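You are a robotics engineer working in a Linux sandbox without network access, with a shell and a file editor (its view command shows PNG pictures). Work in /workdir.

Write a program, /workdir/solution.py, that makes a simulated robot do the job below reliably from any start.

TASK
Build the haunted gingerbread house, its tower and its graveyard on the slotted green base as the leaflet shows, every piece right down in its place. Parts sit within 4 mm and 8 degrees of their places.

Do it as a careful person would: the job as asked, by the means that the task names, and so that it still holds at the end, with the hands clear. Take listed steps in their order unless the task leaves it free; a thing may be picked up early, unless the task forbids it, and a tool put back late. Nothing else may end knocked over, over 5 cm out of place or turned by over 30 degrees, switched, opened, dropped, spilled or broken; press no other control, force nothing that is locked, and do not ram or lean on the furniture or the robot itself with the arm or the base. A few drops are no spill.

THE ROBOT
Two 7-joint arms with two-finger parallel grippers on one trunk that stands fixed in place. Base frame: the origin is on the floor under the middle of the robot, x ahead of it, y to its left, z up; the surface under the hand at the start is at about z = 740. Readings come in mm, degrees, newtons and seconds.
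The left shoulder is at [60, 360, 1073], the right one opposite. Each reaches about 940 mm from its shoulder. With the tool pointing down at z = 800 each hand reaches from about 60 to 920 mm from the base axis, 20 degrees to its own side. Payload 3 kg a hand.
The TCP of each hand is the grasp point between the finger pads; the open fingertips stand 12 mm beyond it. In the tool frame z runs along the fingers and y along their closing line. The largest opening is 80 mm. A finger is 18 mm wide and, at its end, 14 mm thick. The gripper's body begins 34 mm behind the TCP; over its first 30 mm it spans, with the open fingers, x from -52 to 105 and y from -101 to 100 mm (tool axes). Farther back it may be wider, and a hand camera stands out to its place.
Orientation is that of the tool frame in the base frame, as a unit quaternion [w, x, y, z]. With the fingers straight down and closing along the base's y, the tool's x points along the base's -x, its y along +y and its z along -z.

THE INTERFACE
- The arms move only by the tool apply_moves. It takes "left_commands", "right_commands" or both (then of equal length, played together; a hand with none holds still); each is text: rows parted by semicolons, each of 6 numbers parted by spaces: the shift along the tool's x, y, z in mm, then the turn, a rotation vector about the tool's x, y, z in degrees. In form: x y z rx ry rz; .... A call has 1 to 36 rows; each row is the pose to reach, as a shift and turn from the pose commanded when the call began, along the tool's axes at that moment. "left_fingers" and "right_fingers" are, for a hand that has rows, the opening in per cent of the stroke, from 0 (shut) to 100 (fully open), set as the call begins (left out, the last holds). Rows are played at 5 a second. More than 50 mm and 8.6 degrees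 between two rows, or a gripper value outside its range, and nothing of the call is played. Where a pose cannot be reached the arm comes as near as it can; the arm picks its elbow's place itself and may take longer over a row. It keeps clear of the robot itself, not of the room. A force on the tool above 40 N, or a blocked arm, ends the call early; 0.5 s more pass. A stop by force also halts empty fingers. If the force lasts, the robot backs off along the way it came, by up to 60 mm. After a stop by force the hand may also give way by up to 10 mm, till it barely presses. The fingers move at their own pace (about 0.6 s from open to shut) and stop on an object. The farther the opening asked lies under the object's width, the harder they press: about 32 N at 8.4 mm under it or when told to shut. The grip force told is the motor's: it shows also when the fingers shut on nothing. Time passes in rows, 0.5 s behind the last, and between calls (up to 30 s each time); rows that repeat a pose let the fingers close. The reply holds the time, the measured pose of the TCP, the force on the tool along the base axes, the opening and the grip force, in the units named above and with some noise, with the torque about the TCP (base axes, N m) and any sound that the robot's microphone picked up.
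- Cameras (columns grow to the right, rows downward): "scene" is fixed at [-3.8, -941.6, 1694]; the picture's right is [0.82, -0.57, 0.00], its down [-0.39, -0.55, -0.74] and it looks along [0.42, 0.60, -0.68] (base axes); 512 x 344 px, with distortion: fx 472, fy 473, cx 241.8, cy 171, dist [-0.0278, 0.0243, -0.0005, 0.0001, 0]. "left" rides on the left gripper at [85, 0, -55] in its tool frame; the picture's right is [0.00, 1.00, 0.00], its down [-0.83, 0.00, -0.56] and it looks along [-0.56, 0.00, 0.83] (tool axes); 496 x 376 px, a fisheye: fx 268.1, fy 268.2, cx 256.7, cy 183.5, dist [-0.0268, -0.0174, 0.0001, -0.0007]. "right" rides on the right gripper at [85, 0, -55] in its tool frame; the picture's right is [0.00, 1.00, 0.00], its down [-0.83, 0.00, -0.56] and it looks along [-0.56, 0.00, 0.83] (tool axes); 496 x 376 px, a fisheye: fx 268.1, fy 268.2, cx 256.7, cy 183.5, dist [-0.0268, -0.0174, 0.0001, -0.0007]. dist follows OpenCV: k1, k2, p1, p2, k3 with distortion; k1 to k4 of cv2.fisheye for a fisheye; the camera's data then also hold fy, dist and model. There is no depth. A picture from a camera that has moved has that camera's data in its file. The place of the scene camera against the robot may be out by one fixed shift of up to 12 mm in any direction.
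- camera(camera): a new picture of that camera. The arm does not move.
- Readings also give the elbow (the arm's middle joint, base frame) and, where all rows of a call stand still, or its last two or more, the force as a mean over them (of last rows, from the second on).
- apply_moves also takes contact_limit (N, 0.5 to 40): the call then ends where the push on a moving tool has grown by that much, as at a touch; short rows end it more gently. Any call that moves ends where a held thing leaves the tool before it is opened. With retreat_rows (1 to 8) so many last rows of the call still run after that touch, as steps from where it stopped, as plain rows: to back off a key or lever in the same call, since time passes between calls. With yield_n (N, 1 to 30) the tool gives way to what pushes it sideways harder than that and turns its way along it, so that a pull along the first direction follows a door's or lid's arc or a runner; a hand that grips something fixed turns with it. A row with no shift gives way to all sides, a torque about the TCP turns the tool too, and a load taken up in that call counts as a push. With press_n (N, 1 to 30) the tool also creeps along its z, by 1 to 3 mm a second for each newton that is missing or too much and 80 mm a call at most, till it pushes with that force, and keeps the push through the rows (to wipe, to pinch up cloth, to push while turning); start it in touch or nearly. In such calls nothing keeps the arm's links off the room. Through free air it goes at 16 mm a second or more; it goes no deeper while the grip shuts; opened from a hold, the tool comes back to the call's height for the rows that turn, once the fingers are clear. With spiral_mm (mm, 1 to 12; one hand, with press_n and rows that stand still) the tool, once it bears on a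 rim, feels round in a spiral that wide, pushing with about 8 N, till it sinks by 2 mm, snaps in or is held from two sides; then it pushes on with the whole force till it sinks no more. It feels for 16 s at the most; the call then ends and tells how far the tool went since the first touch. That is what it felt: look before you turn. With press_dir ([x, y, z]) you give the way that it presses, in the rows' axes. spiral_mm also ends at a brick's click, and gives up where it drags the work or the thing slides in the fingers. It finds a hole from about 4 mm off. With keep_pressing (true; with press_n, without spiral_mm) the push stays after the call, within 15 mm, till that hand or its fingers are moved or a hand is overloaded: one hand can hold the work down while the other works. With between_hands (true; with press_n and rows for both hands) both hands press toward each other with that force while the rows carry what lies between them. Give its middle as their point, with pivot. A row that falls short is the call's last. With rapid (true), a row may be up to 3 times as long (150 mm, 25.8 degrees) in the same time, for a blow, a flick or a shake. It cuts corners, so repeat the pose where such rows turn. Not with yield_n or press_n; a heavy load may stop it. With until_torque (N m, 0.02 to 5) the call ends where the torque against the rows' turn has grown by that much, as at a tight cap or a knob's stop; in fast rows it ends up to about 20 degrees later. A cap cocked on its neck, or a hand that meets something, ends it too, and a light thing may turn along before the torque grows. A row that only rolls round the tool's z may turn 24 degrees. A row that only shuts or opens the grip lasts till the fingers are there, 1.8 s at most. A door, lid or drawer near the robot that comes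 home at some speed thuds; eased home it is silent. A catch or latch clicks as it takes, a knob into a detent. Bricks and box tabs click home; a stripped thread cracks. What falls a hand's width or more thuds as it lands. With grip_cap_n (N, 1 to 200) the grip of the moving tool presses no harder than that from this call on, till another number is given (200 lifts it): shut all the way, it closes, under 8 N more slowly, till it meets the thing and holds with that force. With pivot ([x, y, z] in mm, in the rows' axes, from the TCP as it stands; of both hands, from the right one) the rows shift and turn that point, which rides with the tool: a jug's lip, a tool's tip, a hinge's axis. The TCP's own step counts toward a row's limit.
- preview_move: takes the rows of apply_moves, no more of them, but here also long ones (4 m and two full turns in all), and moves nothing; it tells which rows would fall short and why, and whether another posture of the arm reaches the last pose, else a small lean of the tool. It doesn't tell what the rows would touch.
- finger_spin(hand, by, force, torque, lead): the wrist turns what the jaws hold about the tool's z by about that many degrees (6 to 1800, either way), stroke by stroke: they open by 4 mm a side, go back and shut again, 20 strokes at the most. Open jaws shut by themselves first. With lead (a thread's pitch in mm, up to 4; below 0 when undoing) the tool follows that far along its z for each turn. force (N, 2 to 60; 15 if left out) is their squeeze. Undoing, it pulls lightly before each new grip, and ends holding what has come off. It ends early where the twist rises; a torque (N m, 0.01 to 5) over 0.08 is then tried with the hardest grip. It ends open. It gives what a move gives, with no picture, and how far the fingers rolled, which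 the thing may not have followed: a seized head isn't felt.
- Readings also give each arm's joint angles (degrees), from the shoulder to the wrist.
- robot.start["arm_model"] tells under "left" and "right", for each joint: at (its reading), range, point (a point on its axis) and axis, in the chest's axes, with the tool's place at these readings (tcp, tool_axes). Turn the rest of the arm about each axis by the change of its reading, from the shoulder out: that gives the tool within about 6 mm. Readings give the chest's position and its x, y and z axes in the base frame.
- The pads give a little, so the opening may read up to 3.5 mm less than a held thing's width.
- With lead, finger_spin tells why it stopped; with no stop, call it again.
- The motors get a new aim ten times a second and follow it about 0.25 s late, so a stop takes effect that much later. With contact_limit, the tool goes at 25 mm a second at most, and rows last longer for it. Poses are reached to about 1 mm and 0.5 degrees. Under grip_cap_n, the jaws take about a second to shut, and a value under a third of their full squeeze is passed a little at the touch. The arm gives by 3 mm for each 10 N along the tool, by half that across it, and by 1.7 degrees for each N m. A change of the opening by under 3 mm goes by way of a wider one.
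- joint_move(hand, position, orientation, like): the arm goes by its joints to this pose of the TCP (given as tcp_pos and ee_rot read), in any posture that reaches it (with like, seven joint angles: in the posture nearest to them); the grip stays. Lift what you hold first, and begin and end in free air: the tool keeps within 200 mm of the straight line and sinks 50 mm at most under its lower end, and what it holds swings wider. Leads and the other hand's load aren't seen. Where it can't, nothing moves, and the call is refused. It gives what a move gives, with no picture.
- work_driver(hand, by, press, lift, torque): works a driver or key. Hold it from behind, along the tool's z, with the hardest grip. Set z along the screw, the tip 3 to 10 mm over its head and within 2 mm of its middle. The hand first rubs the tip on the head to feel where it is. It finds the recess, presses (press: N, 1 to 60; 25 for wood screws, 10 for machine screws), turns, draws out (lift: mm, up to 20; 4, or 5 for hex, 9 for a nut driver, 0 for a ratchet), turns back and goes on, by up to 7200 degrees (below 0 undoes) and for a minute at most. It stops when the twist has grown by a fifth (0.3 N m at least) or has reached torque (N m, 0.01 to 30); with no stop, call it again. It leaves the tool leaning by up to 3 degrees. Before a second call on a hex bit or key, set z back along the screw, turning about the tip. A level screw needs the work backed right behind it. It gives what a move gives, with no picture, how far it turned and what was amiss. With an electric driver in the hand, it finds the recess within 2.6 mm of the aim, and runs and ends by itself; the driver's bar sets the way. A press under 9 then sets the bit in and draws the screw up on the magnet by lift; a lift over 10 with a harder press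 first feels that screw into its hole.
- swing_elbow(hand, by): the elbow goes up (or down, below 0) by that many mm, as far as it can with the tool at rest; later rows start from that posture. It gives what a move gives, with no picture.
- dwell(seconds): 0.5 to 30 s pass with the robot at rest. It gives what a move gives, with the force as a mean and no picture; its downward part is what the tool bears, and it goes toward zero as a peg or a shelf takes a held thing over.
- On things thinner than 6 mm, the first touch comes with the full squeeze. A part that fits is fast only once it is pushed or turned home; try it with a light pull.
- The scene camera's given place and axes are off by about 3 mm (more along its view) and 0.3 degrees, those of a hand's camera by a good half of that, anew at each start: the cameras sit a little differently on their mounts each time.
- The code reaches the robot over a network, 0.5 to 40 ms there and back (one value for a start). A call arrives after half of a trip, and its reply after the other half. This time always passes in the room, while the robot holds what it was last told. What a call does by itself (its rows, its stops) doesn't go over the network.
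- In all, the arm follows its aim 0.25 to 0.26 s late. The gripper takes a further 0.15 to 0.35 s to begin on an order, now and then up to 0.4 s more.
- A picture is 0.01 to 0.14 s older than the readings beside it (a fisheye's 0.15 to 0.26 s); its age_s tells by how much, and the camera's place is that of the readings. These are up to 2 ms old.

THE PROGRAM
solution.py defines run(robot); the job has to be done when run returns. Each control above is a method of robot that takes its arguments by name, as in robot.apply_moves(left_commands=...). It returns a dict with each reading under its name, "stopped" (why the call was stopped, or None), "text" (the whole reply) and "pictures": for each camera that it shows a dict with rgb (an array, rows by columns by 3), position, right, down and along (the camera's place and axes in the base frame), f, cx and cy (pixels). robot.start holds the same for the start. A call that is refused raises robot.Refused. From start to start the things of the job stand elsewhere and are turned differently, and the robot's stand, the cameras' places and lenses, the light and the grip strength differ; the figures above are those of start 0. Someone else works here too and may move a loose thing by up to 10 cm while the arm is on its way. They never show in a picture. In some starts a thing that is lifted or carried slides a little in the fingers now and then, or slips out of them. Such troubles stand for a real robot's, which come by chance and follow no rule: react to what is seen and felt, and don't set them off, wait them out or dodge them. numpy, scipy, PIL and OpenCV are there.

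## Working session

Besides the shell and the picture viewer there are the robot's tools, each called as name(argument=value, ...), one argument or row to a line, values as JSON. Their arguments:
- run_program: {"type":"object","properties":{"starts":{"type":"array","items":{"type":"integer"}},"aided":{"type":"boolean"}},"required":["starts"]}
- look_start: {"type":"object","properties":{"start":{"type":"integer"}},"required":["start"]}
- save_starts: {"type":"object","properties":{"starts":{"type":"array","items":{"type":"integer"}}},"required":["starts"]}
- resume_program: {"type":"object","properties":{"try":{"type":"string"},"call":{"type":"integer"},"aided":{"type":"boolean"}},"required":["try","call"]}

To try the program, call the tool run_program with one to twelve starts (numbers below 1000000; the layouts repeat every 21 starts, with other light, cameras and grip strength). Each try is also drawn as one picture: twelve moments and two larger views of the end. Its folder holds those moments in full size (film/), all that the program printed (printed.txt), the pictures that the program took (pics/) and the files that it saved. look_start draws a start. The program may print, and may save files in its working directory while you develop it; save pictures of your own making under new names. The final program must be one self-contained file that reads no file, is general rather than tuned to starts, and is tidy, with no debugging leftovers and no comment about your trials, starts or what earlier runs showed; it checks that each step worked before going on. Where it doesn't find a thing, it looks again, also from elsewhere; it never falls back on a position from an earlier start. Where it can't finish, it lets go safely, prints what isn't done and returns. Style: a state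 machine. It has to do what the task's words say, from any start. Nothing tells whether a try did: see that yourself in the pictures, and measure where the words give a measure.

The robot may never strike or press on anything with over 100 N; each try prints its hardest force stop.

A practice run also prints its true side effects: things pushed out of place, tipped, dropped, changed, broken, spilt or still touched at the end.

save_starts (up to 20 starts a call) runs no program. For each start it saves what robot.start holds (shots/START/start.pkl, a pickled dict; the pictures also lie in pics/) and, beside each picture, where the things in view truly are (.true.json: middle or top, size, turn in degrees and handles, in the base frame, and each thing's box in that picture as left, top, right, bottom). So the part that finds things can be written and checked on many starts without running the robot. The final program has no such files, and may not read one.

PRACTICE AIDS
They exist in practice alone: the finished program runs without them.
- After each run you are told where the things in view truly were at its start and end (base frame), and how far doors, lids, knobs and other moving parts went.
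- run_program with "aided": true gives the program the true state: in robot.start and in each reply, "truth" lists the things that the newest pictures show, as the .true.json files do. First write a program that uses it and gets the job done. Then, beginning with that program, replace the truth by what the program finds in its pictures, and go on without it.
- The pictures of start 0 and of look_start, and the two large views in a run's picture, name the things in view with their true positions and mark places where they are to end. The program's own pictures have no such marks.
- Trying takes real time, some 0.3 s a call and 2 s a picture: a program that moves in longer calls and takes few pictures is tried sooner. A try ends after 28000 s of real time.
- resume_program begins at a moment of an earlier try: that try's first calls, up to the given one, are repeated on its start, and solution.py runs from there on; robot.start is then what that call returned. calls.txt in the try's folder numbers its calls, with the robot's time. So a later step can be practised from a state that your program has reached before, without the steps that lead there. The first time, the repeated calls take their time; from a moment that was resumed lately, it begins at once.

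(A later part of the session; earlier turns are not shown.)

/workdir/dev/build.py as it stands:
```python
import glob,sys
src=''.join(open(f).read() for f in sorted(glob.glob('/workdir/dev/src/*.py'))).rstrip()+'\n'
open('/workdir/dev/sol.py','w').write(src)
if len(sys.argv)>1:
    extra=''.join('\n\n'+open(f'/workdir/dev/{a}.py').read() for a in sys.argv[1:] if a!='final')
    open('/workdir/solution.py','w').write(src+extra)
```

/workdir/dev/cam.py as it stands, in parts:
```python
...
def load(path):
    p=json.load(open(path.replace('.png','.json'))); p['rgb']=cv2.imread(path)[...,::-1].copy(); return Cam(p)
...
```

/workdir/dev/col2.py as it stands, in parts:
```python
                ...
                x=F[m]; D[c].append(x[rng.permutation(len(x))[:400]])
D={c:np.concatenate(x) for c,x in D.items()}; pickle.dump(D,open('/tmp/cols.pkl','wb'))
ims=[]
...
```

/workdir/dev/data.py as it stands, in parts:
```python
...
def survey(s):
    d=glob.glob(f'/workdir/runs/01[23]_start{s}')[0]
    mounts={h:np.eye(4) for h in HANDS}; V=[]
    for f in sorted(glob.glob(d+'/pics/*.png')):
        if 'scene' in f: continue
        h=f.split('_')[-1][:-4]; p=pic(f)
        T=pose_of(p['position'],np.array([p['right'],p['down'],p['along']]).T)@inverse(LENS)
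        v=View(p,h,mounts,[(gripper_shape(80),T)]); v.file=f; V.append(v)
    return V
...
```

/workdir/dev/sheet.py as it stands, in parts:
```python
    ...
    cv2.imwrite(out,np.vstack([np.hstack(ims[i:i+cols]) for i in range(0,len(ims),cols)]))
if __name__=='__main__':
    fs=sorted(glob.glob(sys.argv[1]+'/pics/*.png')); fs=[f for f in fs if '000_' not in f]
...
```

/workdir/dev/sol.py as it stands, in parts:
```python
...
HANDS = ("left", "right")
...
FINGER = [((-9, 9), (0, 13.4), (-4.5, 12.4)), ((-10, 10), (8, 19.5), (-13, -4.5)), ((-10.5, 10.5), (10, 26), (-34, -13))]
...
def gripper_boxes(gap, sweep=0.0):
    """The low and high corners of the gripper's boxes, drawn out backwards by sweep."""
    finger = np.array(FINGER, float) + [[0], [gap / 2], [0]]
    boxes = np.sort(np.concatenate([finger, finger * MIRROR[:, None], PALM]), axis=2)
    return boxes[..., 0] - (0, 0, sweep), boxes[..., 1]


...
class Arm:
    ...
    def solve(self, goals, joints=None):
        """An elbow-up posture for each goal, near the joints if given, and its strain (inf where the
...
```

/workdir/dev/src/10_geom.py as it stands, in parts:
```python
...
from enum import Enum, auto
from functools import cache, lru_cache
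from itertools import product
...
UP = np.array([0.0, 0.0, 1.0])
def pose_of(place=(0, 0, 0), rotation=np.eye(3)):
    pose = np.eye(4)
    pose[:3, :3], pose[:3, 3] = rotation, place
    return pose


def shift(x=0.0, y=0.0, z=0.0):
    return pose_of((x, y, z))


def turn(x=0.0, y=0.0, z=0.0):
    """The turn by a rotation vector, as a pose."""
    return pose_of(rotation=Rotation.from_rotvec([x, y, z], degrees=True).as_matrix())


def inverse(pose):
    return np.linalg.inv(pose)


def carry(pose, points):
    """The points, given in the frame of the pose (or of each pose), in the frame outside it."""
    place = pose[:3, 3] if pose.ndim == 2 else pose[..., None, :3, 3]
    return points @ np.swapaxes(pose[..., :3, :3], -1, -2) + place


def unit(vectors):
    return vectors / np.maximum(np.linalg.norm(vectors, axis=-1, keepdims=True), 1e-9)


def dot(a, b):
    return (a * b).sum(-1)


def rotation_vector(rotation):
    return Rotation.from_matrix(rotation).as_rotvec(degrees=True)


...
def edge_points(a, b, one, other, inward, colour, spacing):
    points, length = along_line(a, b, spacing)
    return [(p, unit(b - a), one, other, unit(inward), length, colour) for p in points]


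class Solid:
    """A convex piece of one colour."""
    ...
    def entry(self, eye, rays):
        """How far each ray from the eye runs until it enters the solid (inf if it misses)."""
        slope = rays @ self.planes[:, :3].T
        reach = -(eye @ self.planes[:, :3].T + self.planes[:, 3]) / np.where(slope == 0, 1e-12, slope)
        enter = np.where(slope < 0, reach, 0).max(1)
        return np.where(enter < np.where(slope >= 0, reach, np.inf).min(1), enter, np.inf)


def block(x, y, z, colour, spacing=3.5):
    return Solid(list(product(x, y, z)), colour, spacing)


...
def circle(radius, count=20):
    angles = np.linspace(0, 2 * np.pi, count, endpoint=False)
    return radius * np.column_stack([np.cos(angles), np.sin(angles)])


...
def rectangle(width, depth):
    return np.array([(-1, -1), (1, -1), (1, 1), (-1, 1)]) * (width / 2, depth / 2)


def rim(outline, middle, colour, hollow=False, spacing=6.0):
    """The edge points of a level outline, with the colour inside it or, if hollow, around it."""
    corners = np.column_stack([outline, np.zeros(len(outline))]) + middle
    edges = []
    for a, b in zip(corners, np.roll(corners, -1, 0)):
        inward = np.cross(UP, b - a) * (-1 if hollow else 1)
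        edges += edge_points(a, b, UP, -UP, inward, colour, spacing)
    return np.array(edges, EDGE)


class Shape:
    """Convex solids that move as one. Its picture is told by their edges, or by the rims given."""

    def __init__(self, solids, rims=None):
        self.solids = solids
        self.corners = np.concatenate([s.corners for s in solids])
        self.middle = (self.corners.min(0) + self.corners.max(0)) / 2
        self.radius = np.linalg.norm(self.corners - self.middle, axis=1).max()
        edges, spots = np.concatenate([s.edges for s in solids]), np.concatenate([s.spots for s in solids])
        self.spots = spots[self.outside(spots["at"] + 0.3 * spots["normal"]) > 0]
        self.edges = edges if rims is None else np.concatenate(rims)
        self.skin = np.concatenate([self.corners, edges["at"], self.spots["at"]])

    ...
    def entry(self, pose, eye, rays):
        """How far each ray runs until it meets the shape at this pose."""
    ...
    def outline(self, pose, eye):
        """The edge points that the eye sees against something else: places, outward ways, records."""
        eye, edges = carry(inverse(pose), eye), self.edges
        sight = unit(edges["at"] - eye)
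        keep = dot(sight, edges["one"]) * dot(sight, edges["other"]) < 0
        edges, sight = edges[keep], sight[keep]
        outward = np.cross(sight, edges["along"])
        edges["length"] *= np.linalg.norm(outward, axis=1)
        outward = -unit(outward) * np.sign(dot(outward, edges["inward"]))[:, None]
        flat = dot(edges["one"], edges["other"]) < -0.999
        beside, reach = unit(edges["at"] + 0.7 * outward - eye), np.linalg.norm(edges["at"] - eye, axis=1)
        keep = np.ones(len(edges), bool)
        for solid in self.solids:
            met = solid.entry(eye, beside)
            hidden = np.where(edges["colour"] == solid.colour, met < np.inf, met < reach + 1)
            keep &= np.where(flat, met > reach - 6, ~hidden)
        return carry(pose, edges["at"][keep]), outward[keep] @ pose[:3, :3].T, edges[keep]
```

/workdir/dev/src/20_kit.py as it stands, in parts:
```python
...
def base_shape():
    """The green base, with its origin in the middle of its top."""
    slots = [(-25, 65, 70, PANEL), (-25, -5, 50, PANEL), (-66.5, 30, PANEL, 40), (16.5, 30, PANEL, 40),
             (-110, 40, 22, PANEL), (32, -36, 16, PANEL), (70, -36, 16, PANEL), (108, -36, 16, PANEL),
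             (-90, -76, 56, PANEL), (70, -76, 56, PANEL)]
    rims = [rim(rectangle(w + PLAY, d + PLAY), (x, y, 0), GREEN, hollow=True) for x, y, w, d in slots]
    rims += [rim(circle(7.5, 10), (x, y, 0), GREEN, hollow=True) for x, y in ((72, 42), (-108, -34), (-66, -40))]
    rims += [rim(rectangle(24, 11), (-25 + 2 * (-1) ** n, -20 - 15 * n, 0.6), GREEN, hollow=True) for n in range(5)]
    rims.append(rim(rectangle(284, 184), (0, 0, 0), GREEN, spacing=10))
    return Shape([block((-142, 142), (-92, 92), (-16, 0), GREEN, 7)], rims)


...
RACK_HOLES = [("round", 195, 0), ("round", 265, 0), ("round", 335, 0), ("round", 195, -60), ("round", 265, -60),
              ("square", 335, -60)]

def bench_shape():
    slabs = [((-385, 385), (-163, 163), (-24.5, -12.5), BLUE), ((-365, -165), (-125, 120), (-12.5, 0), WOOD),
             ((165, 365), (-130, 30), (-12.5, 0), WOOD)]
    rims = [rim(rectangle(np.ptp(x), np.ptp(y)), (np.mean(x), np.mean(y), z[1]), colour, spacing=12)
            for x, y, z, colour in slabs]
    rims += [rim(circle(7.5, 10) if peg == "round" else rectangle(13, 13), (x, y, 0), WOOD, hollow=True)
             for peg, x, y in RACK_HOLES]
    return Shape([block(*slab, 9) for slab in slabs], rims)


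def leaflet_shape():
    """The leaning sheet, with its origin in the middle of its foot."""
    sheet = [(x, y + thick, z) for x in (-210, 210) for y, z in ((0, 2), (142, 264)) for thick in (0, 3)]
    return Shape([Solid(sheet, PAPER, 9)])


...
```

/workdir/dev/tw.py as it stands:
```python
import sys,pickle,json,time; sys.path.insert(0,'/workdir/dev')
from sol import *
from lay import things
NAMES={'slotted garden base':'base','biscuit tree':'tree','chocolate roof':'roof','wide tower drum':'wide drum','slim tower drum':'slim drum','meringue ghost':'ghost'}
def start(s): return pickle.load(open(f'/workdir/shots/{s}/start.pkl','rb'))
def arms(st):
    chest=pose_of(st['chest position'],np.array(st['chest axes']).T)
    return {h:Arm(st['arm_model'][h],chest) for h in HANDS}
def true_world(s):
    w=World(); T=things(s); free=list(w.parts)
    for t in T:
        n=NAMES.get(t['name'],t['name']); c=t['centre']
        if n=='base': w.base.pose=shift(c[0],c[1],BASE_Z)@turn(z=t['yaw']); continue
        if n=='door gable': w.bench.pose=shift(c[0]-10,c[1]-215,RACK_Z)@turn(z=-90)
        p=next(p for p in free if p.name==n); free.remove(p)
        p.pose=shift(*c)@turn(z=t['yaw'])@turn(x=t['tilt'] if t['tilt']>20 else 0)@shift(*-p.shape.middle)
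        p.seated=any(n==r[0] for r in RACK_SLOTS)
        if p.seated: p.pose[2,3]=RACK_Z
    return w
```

View /workdir/dev/a.png

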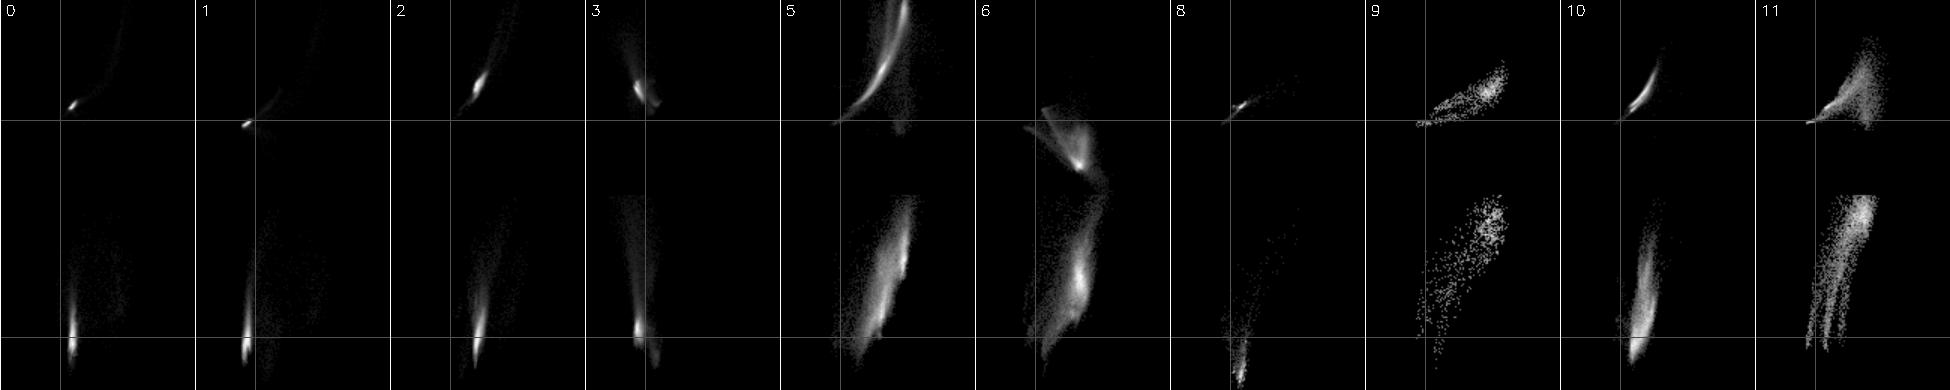

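```bash
cd /workdir/dev && python - <<'E'
p='src/10_geom.py'; s=open(p).read()
s=s.replace('''class Shape:
    """Convex solids that move as one. Its picture is told by their edges, or by the rims given."""

    def __init__(self, solids, rims=None):''','''class Shape:
    """Convex solids that move as one, and rims drawn on them."""

    def __init__(self, solids, rims=()):''')
s=s.replace("        self.edges = edges if rims is None else np.concatenate(rims)\n","        self.edges = np.concatenate([edges, *rims])\n")
s=s.replace('''def rim(outline,''','''def slab(x, y, z, rounding, colour):
    """A level board with rounded corners."""
    ring = circle(rounding, 12)
    inner = product((x[0] + rounding, x[1] - rounding), (y[0] + rounding, y[1] - rounding))
    return Solid([(u, v, w) for corner in inner for u, v in ring + corner for w in z], colour, 9)


def rim(outline,''')
s=s.replace('''        return carry(pose, edges["at"][keep]), outward[keep] @ pose[:3, :3].T, edges[keep]''','''        edges = edges[keep]
        edges["at"], edges["along"] = carry(pose, edges["at"]), edges["along"] @ pose[:3, :3].T
        edges["inward"] = -outward[keep] @ pose[:3, :3].T
        return edges''')
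s=s.replace('''        """The edge points that the eye sees against something else: places, outward ways, records."""''','''        """The edge points of the shape at this pose that the eye sees against something else."""''')
s=s.replace('''def rim(outline, middle, colour, hollow=False, spacing=6.0):
    """The edge points of a level outline, with the colour inside it or, if hollow, around it."""''','''def rim(outline, middle, colour):
    """The edge points of a level outline that has this colour around it."""''')
s=s.replace('''        inward = np.cross(UP, b - a) * (-1 if hollow else 1)
        edges += edge_points(a, b, UP, -UP, inward, colour, spacing)''','''        edges += edge_points(a, b, UP, -UP, np.cross(b - a, UP), colour, 6.0)''')
s=s.replace("from functools import cache, lru_cache","from functools import cache, cached_property, lru_cache")
open(p,'w').write(s)
p='src/20_kit.py'; s=open(p).read()
s=s.replace(", hollow=True)",")")
s=s.replace('''    rims.append(rim(rectangle(284, 184), (0, 0, 0), GREEN, spacing=10))
    return Shape([block((-142, 142), (-92, 92), (-16, 0), GREEN, 7)], rims)''','''    return Shape([slab((-142, 142), (-92, 92), (-16, 0), 8, GREEN)], rims)''')
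a=s.index('def bench_shape'); b=s.index('def leaflet_shape')
s=s[:a]+'''def bench_shape():
    slabs = [slab((-385, 385), (-163, 163), (-24.5, -12.5), 5, BLUE), slab((-365, -165), (-125, 120), (-12.5, 0), 6, WOOD),
             slab((165, 365), (-130, 30), (-12.5, 0), 6, WOOD)]
    return Shape(slabs, [rim(circle(7.5, 10) if peg == "round" else rectangle(13, 13), (x, y, 0), WOOD)
                         for peg, x, y in RACK_HOLES])


'''+s[b:]
open(p,'w').write(s)
E
cat > src/60_view.py <<'E'
# ----------------------------------------------------------------------------------------------
# Pictures
# ----------------------------------------------------------------------------------------------

# Each colour in a balanced picture, as (red less green, blue less green, log of brightness):
# its middle, the way in which shade spreads it, and its width across that way.
PALETTE = {
#PALETTE
}
# The logs of red and of blue over green for the table, the mat, the racks and the base.
BACKDROP = np.array([(0.16, -0.18), (-0.10, 0.05), (0.37, -0.45), (-0.08, -0.40)])


@lru_cache(maxsize=32)
def gripper_shape(gap):
    """The fingers at this gap and the hand's body, for telling what they hide."""
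    low, high = gripper_boxes(gap)
    return Shape([block(*zip(a, b), GREY, 100) for a, b in zip(low - 1, high + 1)][:2 * len(FINGER) + 4])


def colour_features(rgb):
    level = rgb.mean(-1) + 8
    return np.stack([(rgb[..., 0] - rgb[..., 1]) / level, (rgb[..., 2] - rgb[..., 1]) / level, np.log(level)], -1)


def sample(image, pixels):
    """The image's values at these places (any array of column and row)."""
    flat = pixels.reshape(-1, 2).astype(np.float32)
    flat = np.pad(flat, ((0, -len(flat) % 256 + 256), (0, 0))).reshape(-1, 256, 2)
    values = cv2.remap(image, flat, None, cv2.INTER_LINEAR, borderMode=cv2.BORDER_REPLICATE)
    return values.reshape(-1, *image.shape[2:])[:pixels.size // 2].reshape(pixels.shape[:-1] + image.shape[2:])


class Camera:
    """What has been learnt of a hand's camera: its true pose in the one given, and its colour cast."""

    def __init__(self):
        self.mount, self.tints = np.eye(4), np.zeros((200, 200), np.float32)

    def learn_tints(self, rgb):
        logs = np.log(rgb[:250:3, ::3][rgb[:250:3, ::3, 1] > 50] + 4)
        self.tints += np.histogram2d(logs[:, 0] - logs[:, 1], logs[:, 2] - logs[:, 1], 200, [(-1.005, 0.995)] * 2)[0]

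    def gains(self):
        """The gains of red, green and blue that bring the backdrop to its usual colours."""
        density = cv2.GaussianBlur(self.tints, (0, 0), 2.5) ** 0.25
        match = sum(density[x - 25:x + 26, y - 25:y + 26] for x, y in np.rint(100 + 100 * BACKDROP).astype(int))
        red, blue = (np.array(np.unravel_index(match.argmax(), match.shape)) - 25) / 100
        return np.exp([-red, 0, -blue]).astype(np.float32)


class View:
    """A hand camera's picture, with the grippers (shape and pose) as they stood."""

    def __init__(self, picture, camera, grippers):
        self.camera, self.grippers = camera, grippers
        axes = Rotation.from_matrix(np.array([picture["right"], picture["down"], picture["along"]]).T)
        self.given = pose_of(picture["position"], axes.as_matrix())
        self.focal, self.centre = np.array([picture["f"], picture["fy"]]), np.array([picture["cx"], picture["cy"]])
        self.bend = np.r_[np.array(picture["dist"])[::-1], 1.0]
        self.rgb = cv2.GaussianBlur(np.asarray(picture["rgb"], np.float32), (0, 0), 0.6)
        camera.learn_tints(self.rgb)

    @property
    def pose(self):
        return self.given @ self.camera.mount

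    @property
    def eye(self):
        return self.pose[:3, 3]

    @cached_property
    def features(self):
        features = colour_features(self.rgb * self.camera.gains())
        near = [np.linalg.norm(features[..., :2] - PALETTE[colour][0][:2], axis=-1) < 0.08 for colour in (BLUE, GREEN)]
        levels = np.concatenate([features[..., 2][mask] - PALETTE[colour][0][2] for mask, colour in zip(near, (BLUE, GREEN))])
        features[..., 2] -= np.median(levels) if len(levels) > 2000 else np.percentile(features[..., 2], 75)
        return features

    @cached_property
    def chances(self):
        """For each colour, a picture of how likely each pixel is to show it."""
        odds = np.zeros((len(PALETTE), *self.rgb.shape[:2]), np.float32)
        for colour, (middle, streak, width) in PALETTE.items():
            whiten = np.linalg.inv(np.linalg.cholesky(np.outer(streak, streak) + np.diag([width, width, 0.12]) ** 2))
            off = cv2.transform(self.features, np.column_stack([whiten, -whiten @ middle]))
            odds[colour] = np.linalg.det(whiten) / (1 + np.einsum("ijk,ijk->ij", off, off) / 7) ** 5
        return odds / (odds.sum(0) + 0.3)

    def chance(self, colours, pixels):
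        """How likely each place in the picture (the first axis goes with the colours) shows its colour."""
        found = np.zeros(pixels.shape[:-1], np.float32)
        for colour in np.unique(colours):
            found[colours == colour] = sample(self.chances[colour], pixels[colours == colour])
        return found

    def pixels(self, points):
        local = (points - self.eye) @ self.pose[:3, :3]
        off_axis = np.maximum(np.hypot(local[..., :1], local[..., 1:2]), 1e-9)
        angle = np.minimum(np.arctan2(off_axis, local[..., 2:]), 1.4)
        return local[..., :2] / off_axis * angle * np.polyval(self.bend, angle ** 2) * self.focal + self.centre

    def scale(self, points):
        """Pixels to a millimetre at these points."""
        return self.focal[0] / np.linalg.norm(points - self.eye, axis=-1)

    def sees(self, points, things):
        """Which points lie in the picture, with no gripper and none of these things before them."""
        pixels = self.pixels(points)
        seen = ((pixels > 3) & (pixels < np.array(self.rgb.shape[1::-1]) - 4)).all(1)
        seen &= np.linalg.norm((pixels - self.centre) / self.focal, axis=1) < 0.92
        seen[seen] = in_sight(self.eye, points[seen], self.grippers + [(thing.shape, thing.pose) for thing in things])
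        return seen


def in_sight(eye, points, screens):
    """Which points the eye sees past these screens (shape and pose)."""
    seen = np.ones(len(points), bool)
    if len(points):
        rays, reach = unit(points - eye), np.linalg.norm(points - eye, axis=1)
        for shape, pose in screens:
            way = carry(pose, shape.middle) - eye
            if ((rays @ way) ** 2).max() > way @ way - shape.radius ** 2:
                seen &= shape.entry(pose, eye, rays) > reach - 1.5
    return seen


# ----------------------------------------------------------------------------------------------
# Fitting the models to the pictures
# ----------------------------------------------------------------------------------------------

MOUNT_SPREAD = np.array([2, 2, 2.5, 0.2, 0.2, 0.2])


def twisted(twist):
    return shift(*twist[:3]) @ turn(*twist[3:])


@dataclass
class Guess:
    """A pose for a thing. It may differ from the first one by a twist (mm and degrees, in the frame
    given) of about this spread."""
    thing: Thing
    first: np.ndarray
    frame: np.ndarray
    spread: tuple
    twist: np.ndarray = field(default_factory=lambda: np.zeros(6))

    @property
    def pose(self):
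        return self.frame @ twisted(self.twist) @ inverse(self.frame) @ self.first


def level_guess(thing, pose, across=20.0, up=0.01, tilt=0.001, heading=30.0):
    return Guess(thing, pose, shift(*carry(pose, thing.shape.middle)), (across, across, up, tilt, tilt, heading))


@dataclass
class Matches:
    """Edge points of a model, each with the picture's edge nearby: how far outward that lies (pixels),
    how clear it is (0 to 1), how a move of the point shows across the edge, and the point's length."""
    at: np.ndarray
    offset: np.ndarray
    clarity: np.ndarray
    slope: np.ndarray
    length: np.ndarray


def visible_outline(view, shape, pose, others):
    """The outline's points that the view sees, their pixels, and the outward ways in the picture."""
    edges = shape.outline(pose, view.eye)
    margin = edges["inward"] * (1.5 / view.scale(edges["at"]))[:, None]
    edges = edges[view.sees(np.concatenate([edges["at"] + margin, edges["at"] - margin]), others).reshape(2, -1).all(0)]
    pixels, ahead, inside = view.pixels(edges["at"] + np.array([0 * edges["along"], edges["along"], edges["inward"]]))
    outward = unit((ahead - pixels)[:, ::-1] * (1, -1))
    return edges, pixels, -outward * np.sign(dot(outward, inside - pixels))[:, None]


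def match_edges(view, shape, pose, others, reach):
    """Searches across the model's outline, up to reach (mm), for the picture's edges."""
    edges, pixels, outward = visible_outline(view, shape, pose, others)
    scale, rows = view.scale(edges["at"]), np.arange(len(edges))
    reach = np.clip(reach * scale, 1.6, 16)
    steps = np.arange(-4 - 2 * np.ceil(reach.max(initial=0)), 5 + 2 * np.ceil(reach.max(initial=0))) / 2
    line = pixels[:, None] + steps[:, None] * outward[:, None]
    rgb = sum(sample(view.rgb, line + side * (outward[:, ::-1] * (1, -1))[:, None]) for side in (-1, 0, 1)) / 3
    rise = np.linalg.norm(rgb[:, 2:] - rgb[:, :-2], axis=2)
    contrast = rise[:, 3:-3] / (rgb[:, 4:-4].mean(2) + 30)
    before, peak, after = rise[:, 2:-4], rise[:, 3:-3], rise[:, 4:-2]
    chance = view.chance(edges["colour"], line)
    inside, outside = np.maximum(chance[:, :-8], chance[:, 2:-6]), chance[:, 8:]
    clarity = contrast / (contrast + 0.06) * (0.3 + 0.7 * inside) * (1 - 0.6 * outside) * ((peak >= before) & (peak > after))
    away = np.abs(steps[4:-4]) / reach[:, None]
    best = (clarity * np.where(away <= 1, 1 - 0.4 * away ** 2, 0)).argmax(1)
    before, peak, after = before[rows, best], peak[rows, best], after[rows, best]
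    offset = steps[4:-4][best] + 0.25 * (after - before) / np.maximum(2 * peak - before - after, 1e-6)
    slope = np.stack([dot(view.pixels(edges["at"] + 0.1 * axis) - pixels, outward) / 0.1 for axis in np.eye(3)], 1)
    clarity = clarity[rows, best] * (away[rows, best] <= 1)
    return Matches(edges["at"], np.where(clarity > 0, offset, 0), clarity, slope, edges["length"] * scale)


def twist_rates(frame, matches):
    """How the matched points move across their edges, for each part of a twist in this frame."""
    slope, arm = matches.slope @ frame[:3, :3], (matches.at - frame[:3, 3]) @ frame[:3, :3]
    return np.hstack([slope, np.radians(np.cross(arm, slope))])


def fit(views, guesses, things, reaches, cameras=()):
    """Moves the guesses, and the mounts of the cameras named, until the models' outlines lie on the
    pictures' edges. The things may hide them. Returns the spread that is left of each twist."""
    prior = np.concatenate([guess.spread for guess in guesses] + [MOUNT_SPREAD] * len(cameras)) ** -2.0
    for reach in reaches:
        rates, offsets, weights, limits = [], [], [], []
        for view, (number, guess) in product(views, enumerate(guesses)):
            found = match_edges(view, guess.thing.shape, guess.pose, [t for t in things if t is not guess.thing], reach)
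            rate, scale = np.zeros((len(found.at), len(prior) // 6, 6)), view.scale(found.at)
            rate[:, number] = twist_rates(guess.frame @ shift(*guess.twist[:3]), found)
            if view.camera in cameras:
                rate[:, len(guesses) + cameras.index(view.camera)] = -twist_rates(view.pose, found)
            rates.append(rate.reshape(-1, len(prior)))
            offsets.append(found.offset)
            weights.append(found.clarity ** 2 * found.length / 6 / (0.3 ** 2 + (0.25 * scale) ** 2))
            limits.append(np.maximum(0.5, 0.3 * reach * scale))
        rates, offsets, weights, limits = map(np.concatenate, (rates, offsets, weights, limits))
        twists = np.concatenate([guess.twist for guess in guesses] + [
            np.r_[camera.mount[:3, 3], rotation_vector(camera.mount[:3, :3])] for camera in cameras])
        step = np.zeros(len(prior))
        for slack in (3, 1.7, 1, 1):
            trust = weights / (1 + ((offsets - rates @ step) / (slack * limits)) ** 2) ** 2
            stiffness = rates.T @ (rates * trust[:, None]) + np.diag(prior)
            step = np.linalg.solve(stiffness, rates.T @ (trust * offsets) - prior * twists)
        twists = (twists + step).reshape(-1, 6)
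        for guess, twist in zip(guesses, twists):
            guess.twist = twist
        for camera, twist in zip(cameras, twists[len(guesses):]):
            camera.mount = twisted(twist)
    return np.sqrt(np.diag(np.linalg.inv(stiffness))).reshape(-1, 6)


def facing_spots(view, shape, pose):
    """The spots on the shape's faces that are turned to the view: places, colours, areas in pixels."""
    at, normals = carry(pose, shape.spots["at"]), shape.spots["normal"] @ pose[:3, :3].T
    facing = dot(unit(view.eye - at), normals)
    keep = facing > 0.15
    return at[keep], shape.spots["colour"][keep], (shape.spots["area"] * facing * view.scale(at) ** 2)[keep]


@dataclass
class Verdict:
    """How well pictures bear out a pose: the shares of the outline that lie on clear edges and of the
    faces that have their colour, the share of the surroundings that have it too, and the length
    of outline seen (pixels)."""
    edges: float
    inside: float
    around: float
    seen: float

    @property
    def worth(self):
        return self.edges + self.inside - self.around


def judge(views, shape, pose, others):
    sums = np.zeros(5)
    for view in views:
        found = match_edges(view, shape, pose, others, 1.5)
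        if not len(found.at):
            continue
        edges, pixels, outward = visible_outline(view, shape, pose, others)
        at, colours, areas = facing_spots(view, shape, pose)
        areas = areas * view.sees(at, others)
        close = 1 / (1 + (found.offset / np.maximum(0.8, 0.7 * view.scale(found.at))) ** 4)
        sums += (found.length @ (np.minimum(1, found.clarity / 0.45) * close),
                 found.length.sum() * (areas @ view.chance(colours, view.pixels(at))) / max(areas.sum(), 1e-6),
                 found.length @ view.chance(edges["colour"], pixels + 3 * outward), found.length.sum(), 0)
    return Verdict(*(sums[:3] / max(sums[3], 1e-6)), sums[3])


E
cat > pal.py <<'E'
# palette from labelled pixels (dict colour -> features) -> src/60_view.py
import numpy as np,re
N='GREY BLUE WOOD GREEN PAPER BISCUIT PURPLE ORANGE SUGAR BRICK STONE LIQUORICE YELLOW BLACK'.split()
def write(P):
    t=''.join(f"    {N[c]}: (({m[0]:.2f}, {m[1]:.2f}, {m[2]:.2f}), ({s[0]:.2f}, {s[1]:.2f}, {s[2]:.2f}), {w:.3f}),\n" for c,(m,s,w) in sorted(P.items()))
    p='/workdir/dev/src/60_view.py'; s=open(p).read()
    a=s.index('PALETTE = {\n')+12; b=s.index('}\n',a); open(p,'w').write(s[:a]+t.replace('-0.00,','0.00,')+s[b:]); print(t)
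def robust(x):
    m=np.median(x,0); C=np.diag((np.percentile(x,75,axis=0)-np.percentile(x,25,axis=0))**2/2+1e-4)
    for _ in range(20):
        d=np.einsum('ij,jk,ik->i',x-m,np.linalg.inv(C),x-m); w=8/(5+d)*(d<25); m=w@x/w.sum(); C=((x-m).T*w)@(x-m)/(d<25).sum()
    z=np.sqrt(max(C[2,2]-0.12**2,0.01)); s=np.r_[C[:2,2]/z,z]
    return m,s,np.sqrt(max(np.trace(C[:2,:2]-np.outer(s[:2],s[:2]))/2,0.018**2))
if __name__=='__main__':
    import pickle
    D=pickle.load(open('/tmp/cols.pkl','rb')); P={}
    def conv(x):
        g=np.exp(x[:,2]+4.85); rgb=np.stack([g*np.exp(x[:,0]),g,g*np.exp(x[:,1])],1)-4; l=rgb.mean(1)+8
        return np.stack([(rgb[:,0]-rgb[:,1])/l,(rgb[:,2]-rgb[:,1])/l,np.log(l)-4.87],1)
    for c,x in D.items():
        if len(x)>10: P[c]=robust(conv(x))
    P[4]=((.15,-.16,.3),(0,0,.12),.025); P[7]=((.95,-.62,-.25),(-.05,.05,.25),.09); P[8]=((.14,-.15,.27),(-.01,.01,.25),.03)
    P[12]=((.42,-.95,-.3),(0,.05,.3),.08); P[13]=((.08,-.08,-1.6),(0,0,.4),.1)
    write(P)
E
python pal.py; python build.py
python - <<'E'
p='/workdir/dev/data.py'; s=open(p).read()
s=s.replace("mounts={h:np.eye(4) for h in HANDS}","cams={h:Camera() for h in HANDS}").replace("View(p,h,mounts,[(gripper_shape(80),T)]); v.file=f","View(p,cams[h],[(gripper_shape(80),T)]); v.file=f; v.hand=h")
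s+='''
def rays(v,pixels):
    flat=(pixels-v.centre)/v.focal; angle=bent=np.maximum(np.linalg.norm(flat,axis=-1,keepdims=True),1e-9)
    for _ in range(8): angle=np.minimum(bent/np.polyval(v.bend,angle**2),1.4)
    return np.concatenate([flat/bent*np.sin(angle),np.cos(angle)],-1)@v.pose[:3,:3].T
View.rays=rays
COL=np.array([(128,128,128),(80,140,255),(230,190,120),(0,160,0),(255,255,180),(130,60,0),(160,0,200),(255,120,0),(255,255,255),(220,0,0),(90,170,170),(70,0,40),(255,255,0),(0,0,60)],np.float32)
def classes(v): return np.einsum('cij,ck->ijk',v.chances,COL).astype(np.uint8)
def overlay(v,things,k=1,box=None,others=None):
    im=(255*(v.rgb/255)**.75).astype(np.uint8); x0,y0,x1,y1=box or (0,0,496,376)
    im=cv2.warpAffine(im,np.array([[k,0,-k*x0],[0,k,-k*y0]],float),(int(k*(x1-x0)),int(k*(y1-y0))),flags=cv2.INTER_CUBIC)
    for t in things:
        e,px,o=visible_outline(v,t.shape,t.pose,[a for a in (others or things) if a is not t])
        for p in px: cv2.circle(im,(int(round((p[0]-x0)*k*8)),int(round((p[1]-y0)*k*8))),5 if k<2 else 8,(0,255,255),-1,cv2.LINE_AA,3)
    return im[::-1,::-1]
def crop(v,t,things,n=200,m=1.25):
    c=v.pixels(t.middle); r=t.shape.radius*v.scale(t.middle)*m
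    return cv2.resize(overlay(v,[t],n/2/r,(c[0]-r,c[1]-r,c[0]+r,c[1]+r),things),(n,n))
def grid(ims,cols,out='/workdir/dev/a.png'):
    ims=list(ims)
    while len(ims)%cols: ims.append(0*ims[0])
    cv2.imwrite(out,np.vstack([np.hstack(ims[i:i+cols]) for i in range(0,len(ims),cols)])[...,::-1])
def text(im,t):
    im=np.ascontiguousarray(im); cv2.putText(im,t,(3,13),0,.42,(255,255,0),1); return im
'''
open(p,'w').write(s)
E
cat > v1.py <<'E'
from data import *
ims=[]
for s in (45,54,63):
    V=survey(s); w=true_world(s%21); print([v.camera.gains().round(2) for v in V[:2]])
    t0=time.time(); [v.chances for v in V]; print(time.time()-t0)
    G=[level_guess(t,t.pose) for t in (w.base,w.bench)]; cams=[V[0].camera,V[1].camera]
    t0=time.time(); sp=fit(V,G,w.seen(),(6,3,2,1.5),cams); print(time.time()-t0,[g.twist.round(2) for g in G],sp.round(2))
    for c in cams: print(c.mount[:3,3].round(2),rotation_vector(c.mount[:3,:3]).round(2))
    for g in G: g.thing.pose=g.pose
    ims+=[classes(V[-4])[::-1,::-1],classes(V[2])[::-1,::-1],overlay(V[-2],w.seen()),overlay(V[4],w.seen())]
grid(ims,4)
E
python v1.py
```

```text
    GREY: ((0.18, -0.16, 0.01), (-0.00, -0.01, 0.10), 0.021),
    BLUE: ((-0.10, 0.05, 0.02), (-0.01, 0.01, 0.10), 0.019),
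    WOOD: ((0.43, -0.35, 0.01), (-0.03, 0.00, 0.10), 0.030),
    GREEN: ((-0.09, -0.37, -0.24), (0.01, 0.02, 0.10), 0.035),
    PAPER: ((0.15, -0.16, 0.30), (0.00, 0.00, 0.12), 0.025),
    BISCUIT: ((0.76, -0.46, -0.56), (-0.18, 0.08, 0.30), 0.090),
    PURPLE: ((0.51, 0.40, -0.34), (-0.01, -0.08, 0.13), 0.081),
    ORANGE: ((0.95, -0.62, -0.25), (-0.05, 0.05, 0.25), 0.090),
    SUGAR: ((0.14, -0.15, 0.27), (-0.01, 0.01, 0.25), 0.030),
    BRICK: ((0.77, -0.19, -0.96), (-0.20, 0.02, 0.28), 0.146),
    STONE: ((0.33, -0.26, -0.19), (-0.06, 0.03, 0.24), 0.073),
    LIQUORICE: ((0.49, -0.22, -1.15), (-0.17, 0.04, 0.44), 0.103),
    YELLOW: ((0.42, -0.95, -0.30), (0.00, 0.05, 0.30), 0.080),
    BLACK: ((0.08, -0.08, -1.60), (0.00, 0.00, 0.40), 0.100),

[array([1.03, 1.  , 0.98], dtype=float32), array([1.01, 1.  , 0.98], dtype=float32)]
0.3758246898651123
0.3154020309448242 [array([ 0.43,  1.  ,  0.  , -0.  ,  0.  , -0.04]), array([ 1.19,  0.74, -0.  ,  0.  ,  0.  , -0.43])] [[0.05 0.05 0.01 0.   0.   0.02]
 [0.06 0.08 0.01 0.   0.   0.02]
 [0.17 0.18 0.11 0.03 0.02 0.01]
 [0.13 0.14 0.08 0.02 0.02 0.01]]
[ 0.71 -1.54 -1.3 ] [0.13 0.05 0.09]
[ 1.98 -1.03 -0.19] [-0.21  0.04  0.28]
[array([0.95, 1.  , 1.03], dtype=float32), array([1.12, 1.  , 0.93], dtype=float32)]
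0.3572044372558594
0.3382117748260498 [array([-1.1 ,  0.45,  0.  , -0.  , -0.  , -0.2 ]), array([-0.74, -0.4 , -0.  ,  0.  ,  0.  ,  0.01])] [[0.04 0.04 0.01 0.   0.   0.02]
 [0.05 0.06 0.01 0.   0.   0.01]
 [0.13 0.14 0.09 0.02 0.02 0.01]
 [0.13 0.14 0.08 0.02 0.02 0.01]]
[ 0.75 -2.75  1.47] [-0.28  0.02 -0.08]
[ 1.87 -2.29  1.41] [ 0.   -0.01 -0.31]
[array([0.99, 1.  , 0.98], dtype=float32), array([1.09, 1.  , 0.93], dtype=float32)]
0.3529672622680664
0.34204816818237305 [array([ 0.62, -0.22,  0.01, -0.  , -0.  , -0.03]), array([ 1.09, -0.33, -0.01,  0.  ,  0.  , -0.16])] [[0.04 0.05 0.01 0.   0.   0.02]
 [0.05 0.06 0.01 0.   0.   0.01]
 [0.13 0.16 0.09 0.02 0.02 0.01]
 [0.1  0.13 0.07 0.02 0.02 0.01]]
[-0.59  1.43  0.06] [-0.04  0.04  0.18]
[ 1.78 -1.64  1.31] [-0.24 -0.11  0.14]
```

View /workdir/dev/a.png

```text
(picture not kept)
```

```bash
cd /workdir
cd dev && export OMP_NUM_THREADS=1 OPENBLAS_NUM_THREADS=1 && cat > v2.py <<'E'
from data import *
from collections import defaultdict
R=defaultdict(list); M={}
for s in range(43,64):
    V=survey(s); w=true_world(s%21); cams=[V[0].camera,V[1].camera]
    G=[level_guess(w.base,w.base.pose)]
    fit(V,G,w.seen(),(6,3,2,1.5,1.5),cams); w.base.pose=G[0].pose; M[s]=([c.mount for c in cams],w.base.pose)
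    std=s%21 not in(3,12,13,16,18,19)
    print(s,G[0].twist[[0,1,5]].round(2),end=' | ')
    if not std: continue
    for t,reach in ((w.base,2),(w.bench,9)):
        for v in V:
            o=[a for a in w.seen() if a is not t]; m=match_edges(v,t.shape,t.pose,o,reach); e=visible_outline(v,t.shape,t.pose,o)[0]
            L=carry(inverse(t.pose),m.at); al=e['along']@t.pose[:3,:3]; sl=m.slope@t.pose[:3,:3]
            for p,a,g,off,c in zip(L,al,sl,m.offset,m.clarity):
                ax=1 if abs(a[0])>.999 else 0 if abs(a[1])>.999 else None
                if ax is None or c<.3 or abs(g[ax])<.6: continue
                R[t.name,'XY'[ax],round(p[ax],1),round(p[2],1),(round(p[1-ax]/200) if t is w.bench else round(p[1-ax]/400))].append(off/g[ax])
pickle.dump(M,open('/tmp/mounts.pkl','wb'))
print()
for k in sorted(R):
    if len(R[k])>60: print(*k,len(R[k]),np.percentile(R[k],[25,50,75]).round(1))
E
python v2.py
```

```text
43 [ 0.12 -0.8   0.01] | 44 [-0.85  1.49  0.01] | 45 [ 0.39  0.85 -0.07] | 46 [ 0.55 -0.16 -0.03] | 47 [-0.01  1.15  0.24] | 48 [ 0.37 -1.22 -0.02] | 49 [ 0.46 -0.8   0.04] | 50 [ 1.04 -0.31 -0.18] | 51 [-0.55  0.63  0.02] | 52 [-1.   -0.44  0.05] | 53 [ 1.11  0.12 -0.17] | 54 [-1.13  0.42 -0.17] | 55 [-1.58 -0.84  0.1 ] | 56 [-0.77 -1.61  0.14] | 57 [-0.25  0.73 -0.03] | 58 [-0.39  0.01  0.03] | 59 [-0.46 -0.4  -0.01] | 60 [-0.34 -0.14 -0.68] | 61 [-0.8   0.82  0.17] | 62 [ 0.16  1.38 -0.07] | 63 [ 0.66 -0.29 -0.05] | 
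base X -142.0 -16.0 0 88 [-0.3 -0.2  0.3]
base X -142.0 0.0 0 412 [0.4 0.8 1.3]
base X -70.5 0.0 0 364 [-0.3  0.4  0.7]
base X -62.5 0.0 0 360 [-0.2  0.1  0.4]
base X -61.5 0.0 0 70 [-0.2  0.1  0.5]
base X -50.5 0.0 0 63 [-0.5 -0.2  0.3]
base X -39.0 0.6 0 259 [0.1 0.4 0.7]
base X -35.0 0.6 0 393 [0.1 0.4 0.7]
base X -15.0 0.6 0 270 [-0.8 -0.5 -0.1]
base X -11.0 0.6 0 408 [-0.7 -0.5 -0.1]
base X 0.5 0.0 0 81 [-0.3 -0.   0.4]
base X 10.5 0.0 0 70 [-0.4 -0.   0.3]
base X 12.5 0.0 0 473 [-0.3  0.   0.4]
base X 20.5 0.0 0 480 [-0.5 -0.1  0.3]
base X 23.5 0.0 0 67 [-0.5 -0.2  0.1]
base X 40.5 0.0 0 70 [-0.2  0.   0.5]
base X 41.5 0.0 0 72 [-0.5 -0.1  0.3]
base X 61.5 0.0 0 74 [-0.5 -0.2  0.2]
base X 78.5 0.0 0 77 [-0.3  0.1  0.6]
base X 98.5 0.0 0 92 [-0.4 -0.   0.6]
base X 99.5 0.0 0 81 [-0.7 -0.3  0.2]
base X 116.5 0.0 0 79 [-0.4 -0.   0.4]
base X 142.0 -16.0 0 138 [-1.3  0.1  0.8]
base X 142.0 0.0 0 469 [-1.2 -0.6  0.4]
base Y -92.0 -16.0 0 163 [-0.9 -0.3 -0.1]
base Y -92.0 0.0 0 1886 [-0.5 -0.2  0.3]
base Y -85.5 0.6 0 420 [-0.1  0.2  0.5]
base Y -80.0 0.0 0 2107 [-0.1  0.1  0.5]
base Y -74.5 0.6 0 355 [-0.5 -0.2  0.1]
base Y -72.0 0.0 0 2121 [-0.2  0.2  0.5]
base Y -70.5 0.6 0 358 [0.  0.3 0.6]
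base Y -59.5 0.6 0 363 [-0.5 -0.2  0.1]
base Y -55.5 0.6 0 378 [-0.   0.2  0.5]
base Y -47.1 0.0 0 106 [-0.6 -0.4 -0. ]
base Y -44.5 0.6 0 375 [-0.5 -0.2  0. ]
base Y -41.1 0.0 0 107 [-0.5 -0.3  0. ]
base Y -40.5 0.6 0 367 [-0.   0.2  0.5]
base Y -40.0 0.0 0 921 [-0.4  0.   0.4]
base Y -32.9 0.0 0 104 [-0.2  0.1  0.5]
base Y -32.0 0.0 0 914 [-0.4 -0.1  0.1]
base Y -29.5 0.6 0 378 [-0.5 -0.2 -0. ]
base Y -26.9 0.0 0 96 [-0.2  0.1  0.5]
base Y -25.5 0.6 0 383 [-0.1  0.2  0.5]
base Y -14.5 0.6 0 444 [-0.5 -0.2  0.1]
base Y -9.0 0.0 0 770 [-0.4 -0.2  0.2]
base Y -1.0 0.0 0 663 [-0.1  0.1  0.3]
base Y 9.5 0.0 0 156 [-0.3 -0.1  0.1]
base Y 34.9 0.0 0 74 [-0.7 -0.3  0. ]
base Y 36.0 0.0 0 286 [-0.4 -0.1  0.2]
base Y 44.0 0.0 0 288 [-0.4 -0.1  0.2]
base Y 49.1 0.0 0 70 [-0.4 -0.   0.2]
base Y 50.5 0.0 0 141 [-0.3 -0.1  0.1]
base Y 61.0 0.0 0 784 [-0.1  0.1  0.5]
base Y 69.0 0.0 0 775 [-0.4 -0.2  0. ]
base Y 92.0 0.0 0 1794 [-0.1  0.2  0.6]
bench X -385.0 -24.5 -1 96 [-2.9 -1.9 -1.1]
bench X -385.0 -24.5 0 347 [-2.6 -1.7 -0.6]
bench X -385.0 -12.5 0 472 [-1.9 -1.3 -0.3]
bench X -385.0 -12.5 1 96 [-2.  -1.1 -0.2]
bench X -365.0 0.0 0 477 [0.1 0.6 1.5]
bench X -165.0 0.0 0 537 [1.4 2.1 2.9]
bench X 165.0 0.0 -1 92 [-0.3  0.3  0.9]
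bench X 165.0 0.0 0 524 [-0.4  0.1  0.8]
bench X 328.5 0.0 0 78 [-0.5  0.3  1.3]
bench X 341.5 0.0 0 76 [-0.4  0.4  1.3]
bench X 365.0 0.0 0 282 [-0.8 -0.   0.8]
bench X 385.0 -24.5 -1 76 [2.4 3.3 4.5]
bench X 385.0 -24.5 0 295 [2.1 2.8 4.2]
bench X 385.0 -12.5 0 399 [1.5 2.3 3.2]
bench X 385.0 -12.5 1 74 [1.1 1.7 2.4]
bench Y -163.0 -24.5 -2 319 [-0.3  0.4  1.3]
bench Y -163.0 -24.5 -1 959 [0.  0.7 2. ]
bench Y -163.0 -24.5 0 814 [0.5 1.4 2.5]
bench Y -163.0 -24.5 1 857 [0.5 1.3 2.3]
bench Y -163.0 -24.5 2 286 [0.6 1.5 2.2]
bench Y -163.0 -12.5 -1 353 [0.9 1.6 2.4]
bench Y -163.0 -12.5 0 691 [0.9 1.5 2.3]
bench Y -163.0 -12.5 1 270 [1.2 2.  2.7]
bench Y -130.0 0.0 1 146 [-0.1  0.5  1.1]
bench Y -125.0 0.0 -1 160 [2.6 3.6 4.4]
bench Y -67.1 0.0 1 156 [-0.6 -0.   0.6]
bench Y -66.5 0.0 2 79 [-0.3  0.3  0.8]
bench Y -53.5 0.0 2 78 [-0.5  0.1  0.6]
bench Y -52.9 0.0 1 145 [-0.5  0.1  1.1]
bench Y -7.1 0.0 1 64 [-0.7 -0.2  0.4]
bench Y 7.1 0.0 1 71 [-0.   0.6  1.2]
bench Y 30.0 0.0 1 543 [-0.4  0.2  0.8]
bench Y 30.0 0.0 2 136 [-0.   0.4  0.9]
bench Y 120.0 0.0 -1 96 [1.  1.8 2.8]
bench Y 163.0 -12.5 -1 314 [-1.5 -0.7  0. ]
bench Y 163.0 -12.5 0 377 [-1.5 -0.6  0.3]
bench Y 163.0 -12.5 1 350 [-1.5 -0.5  0.8]
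```

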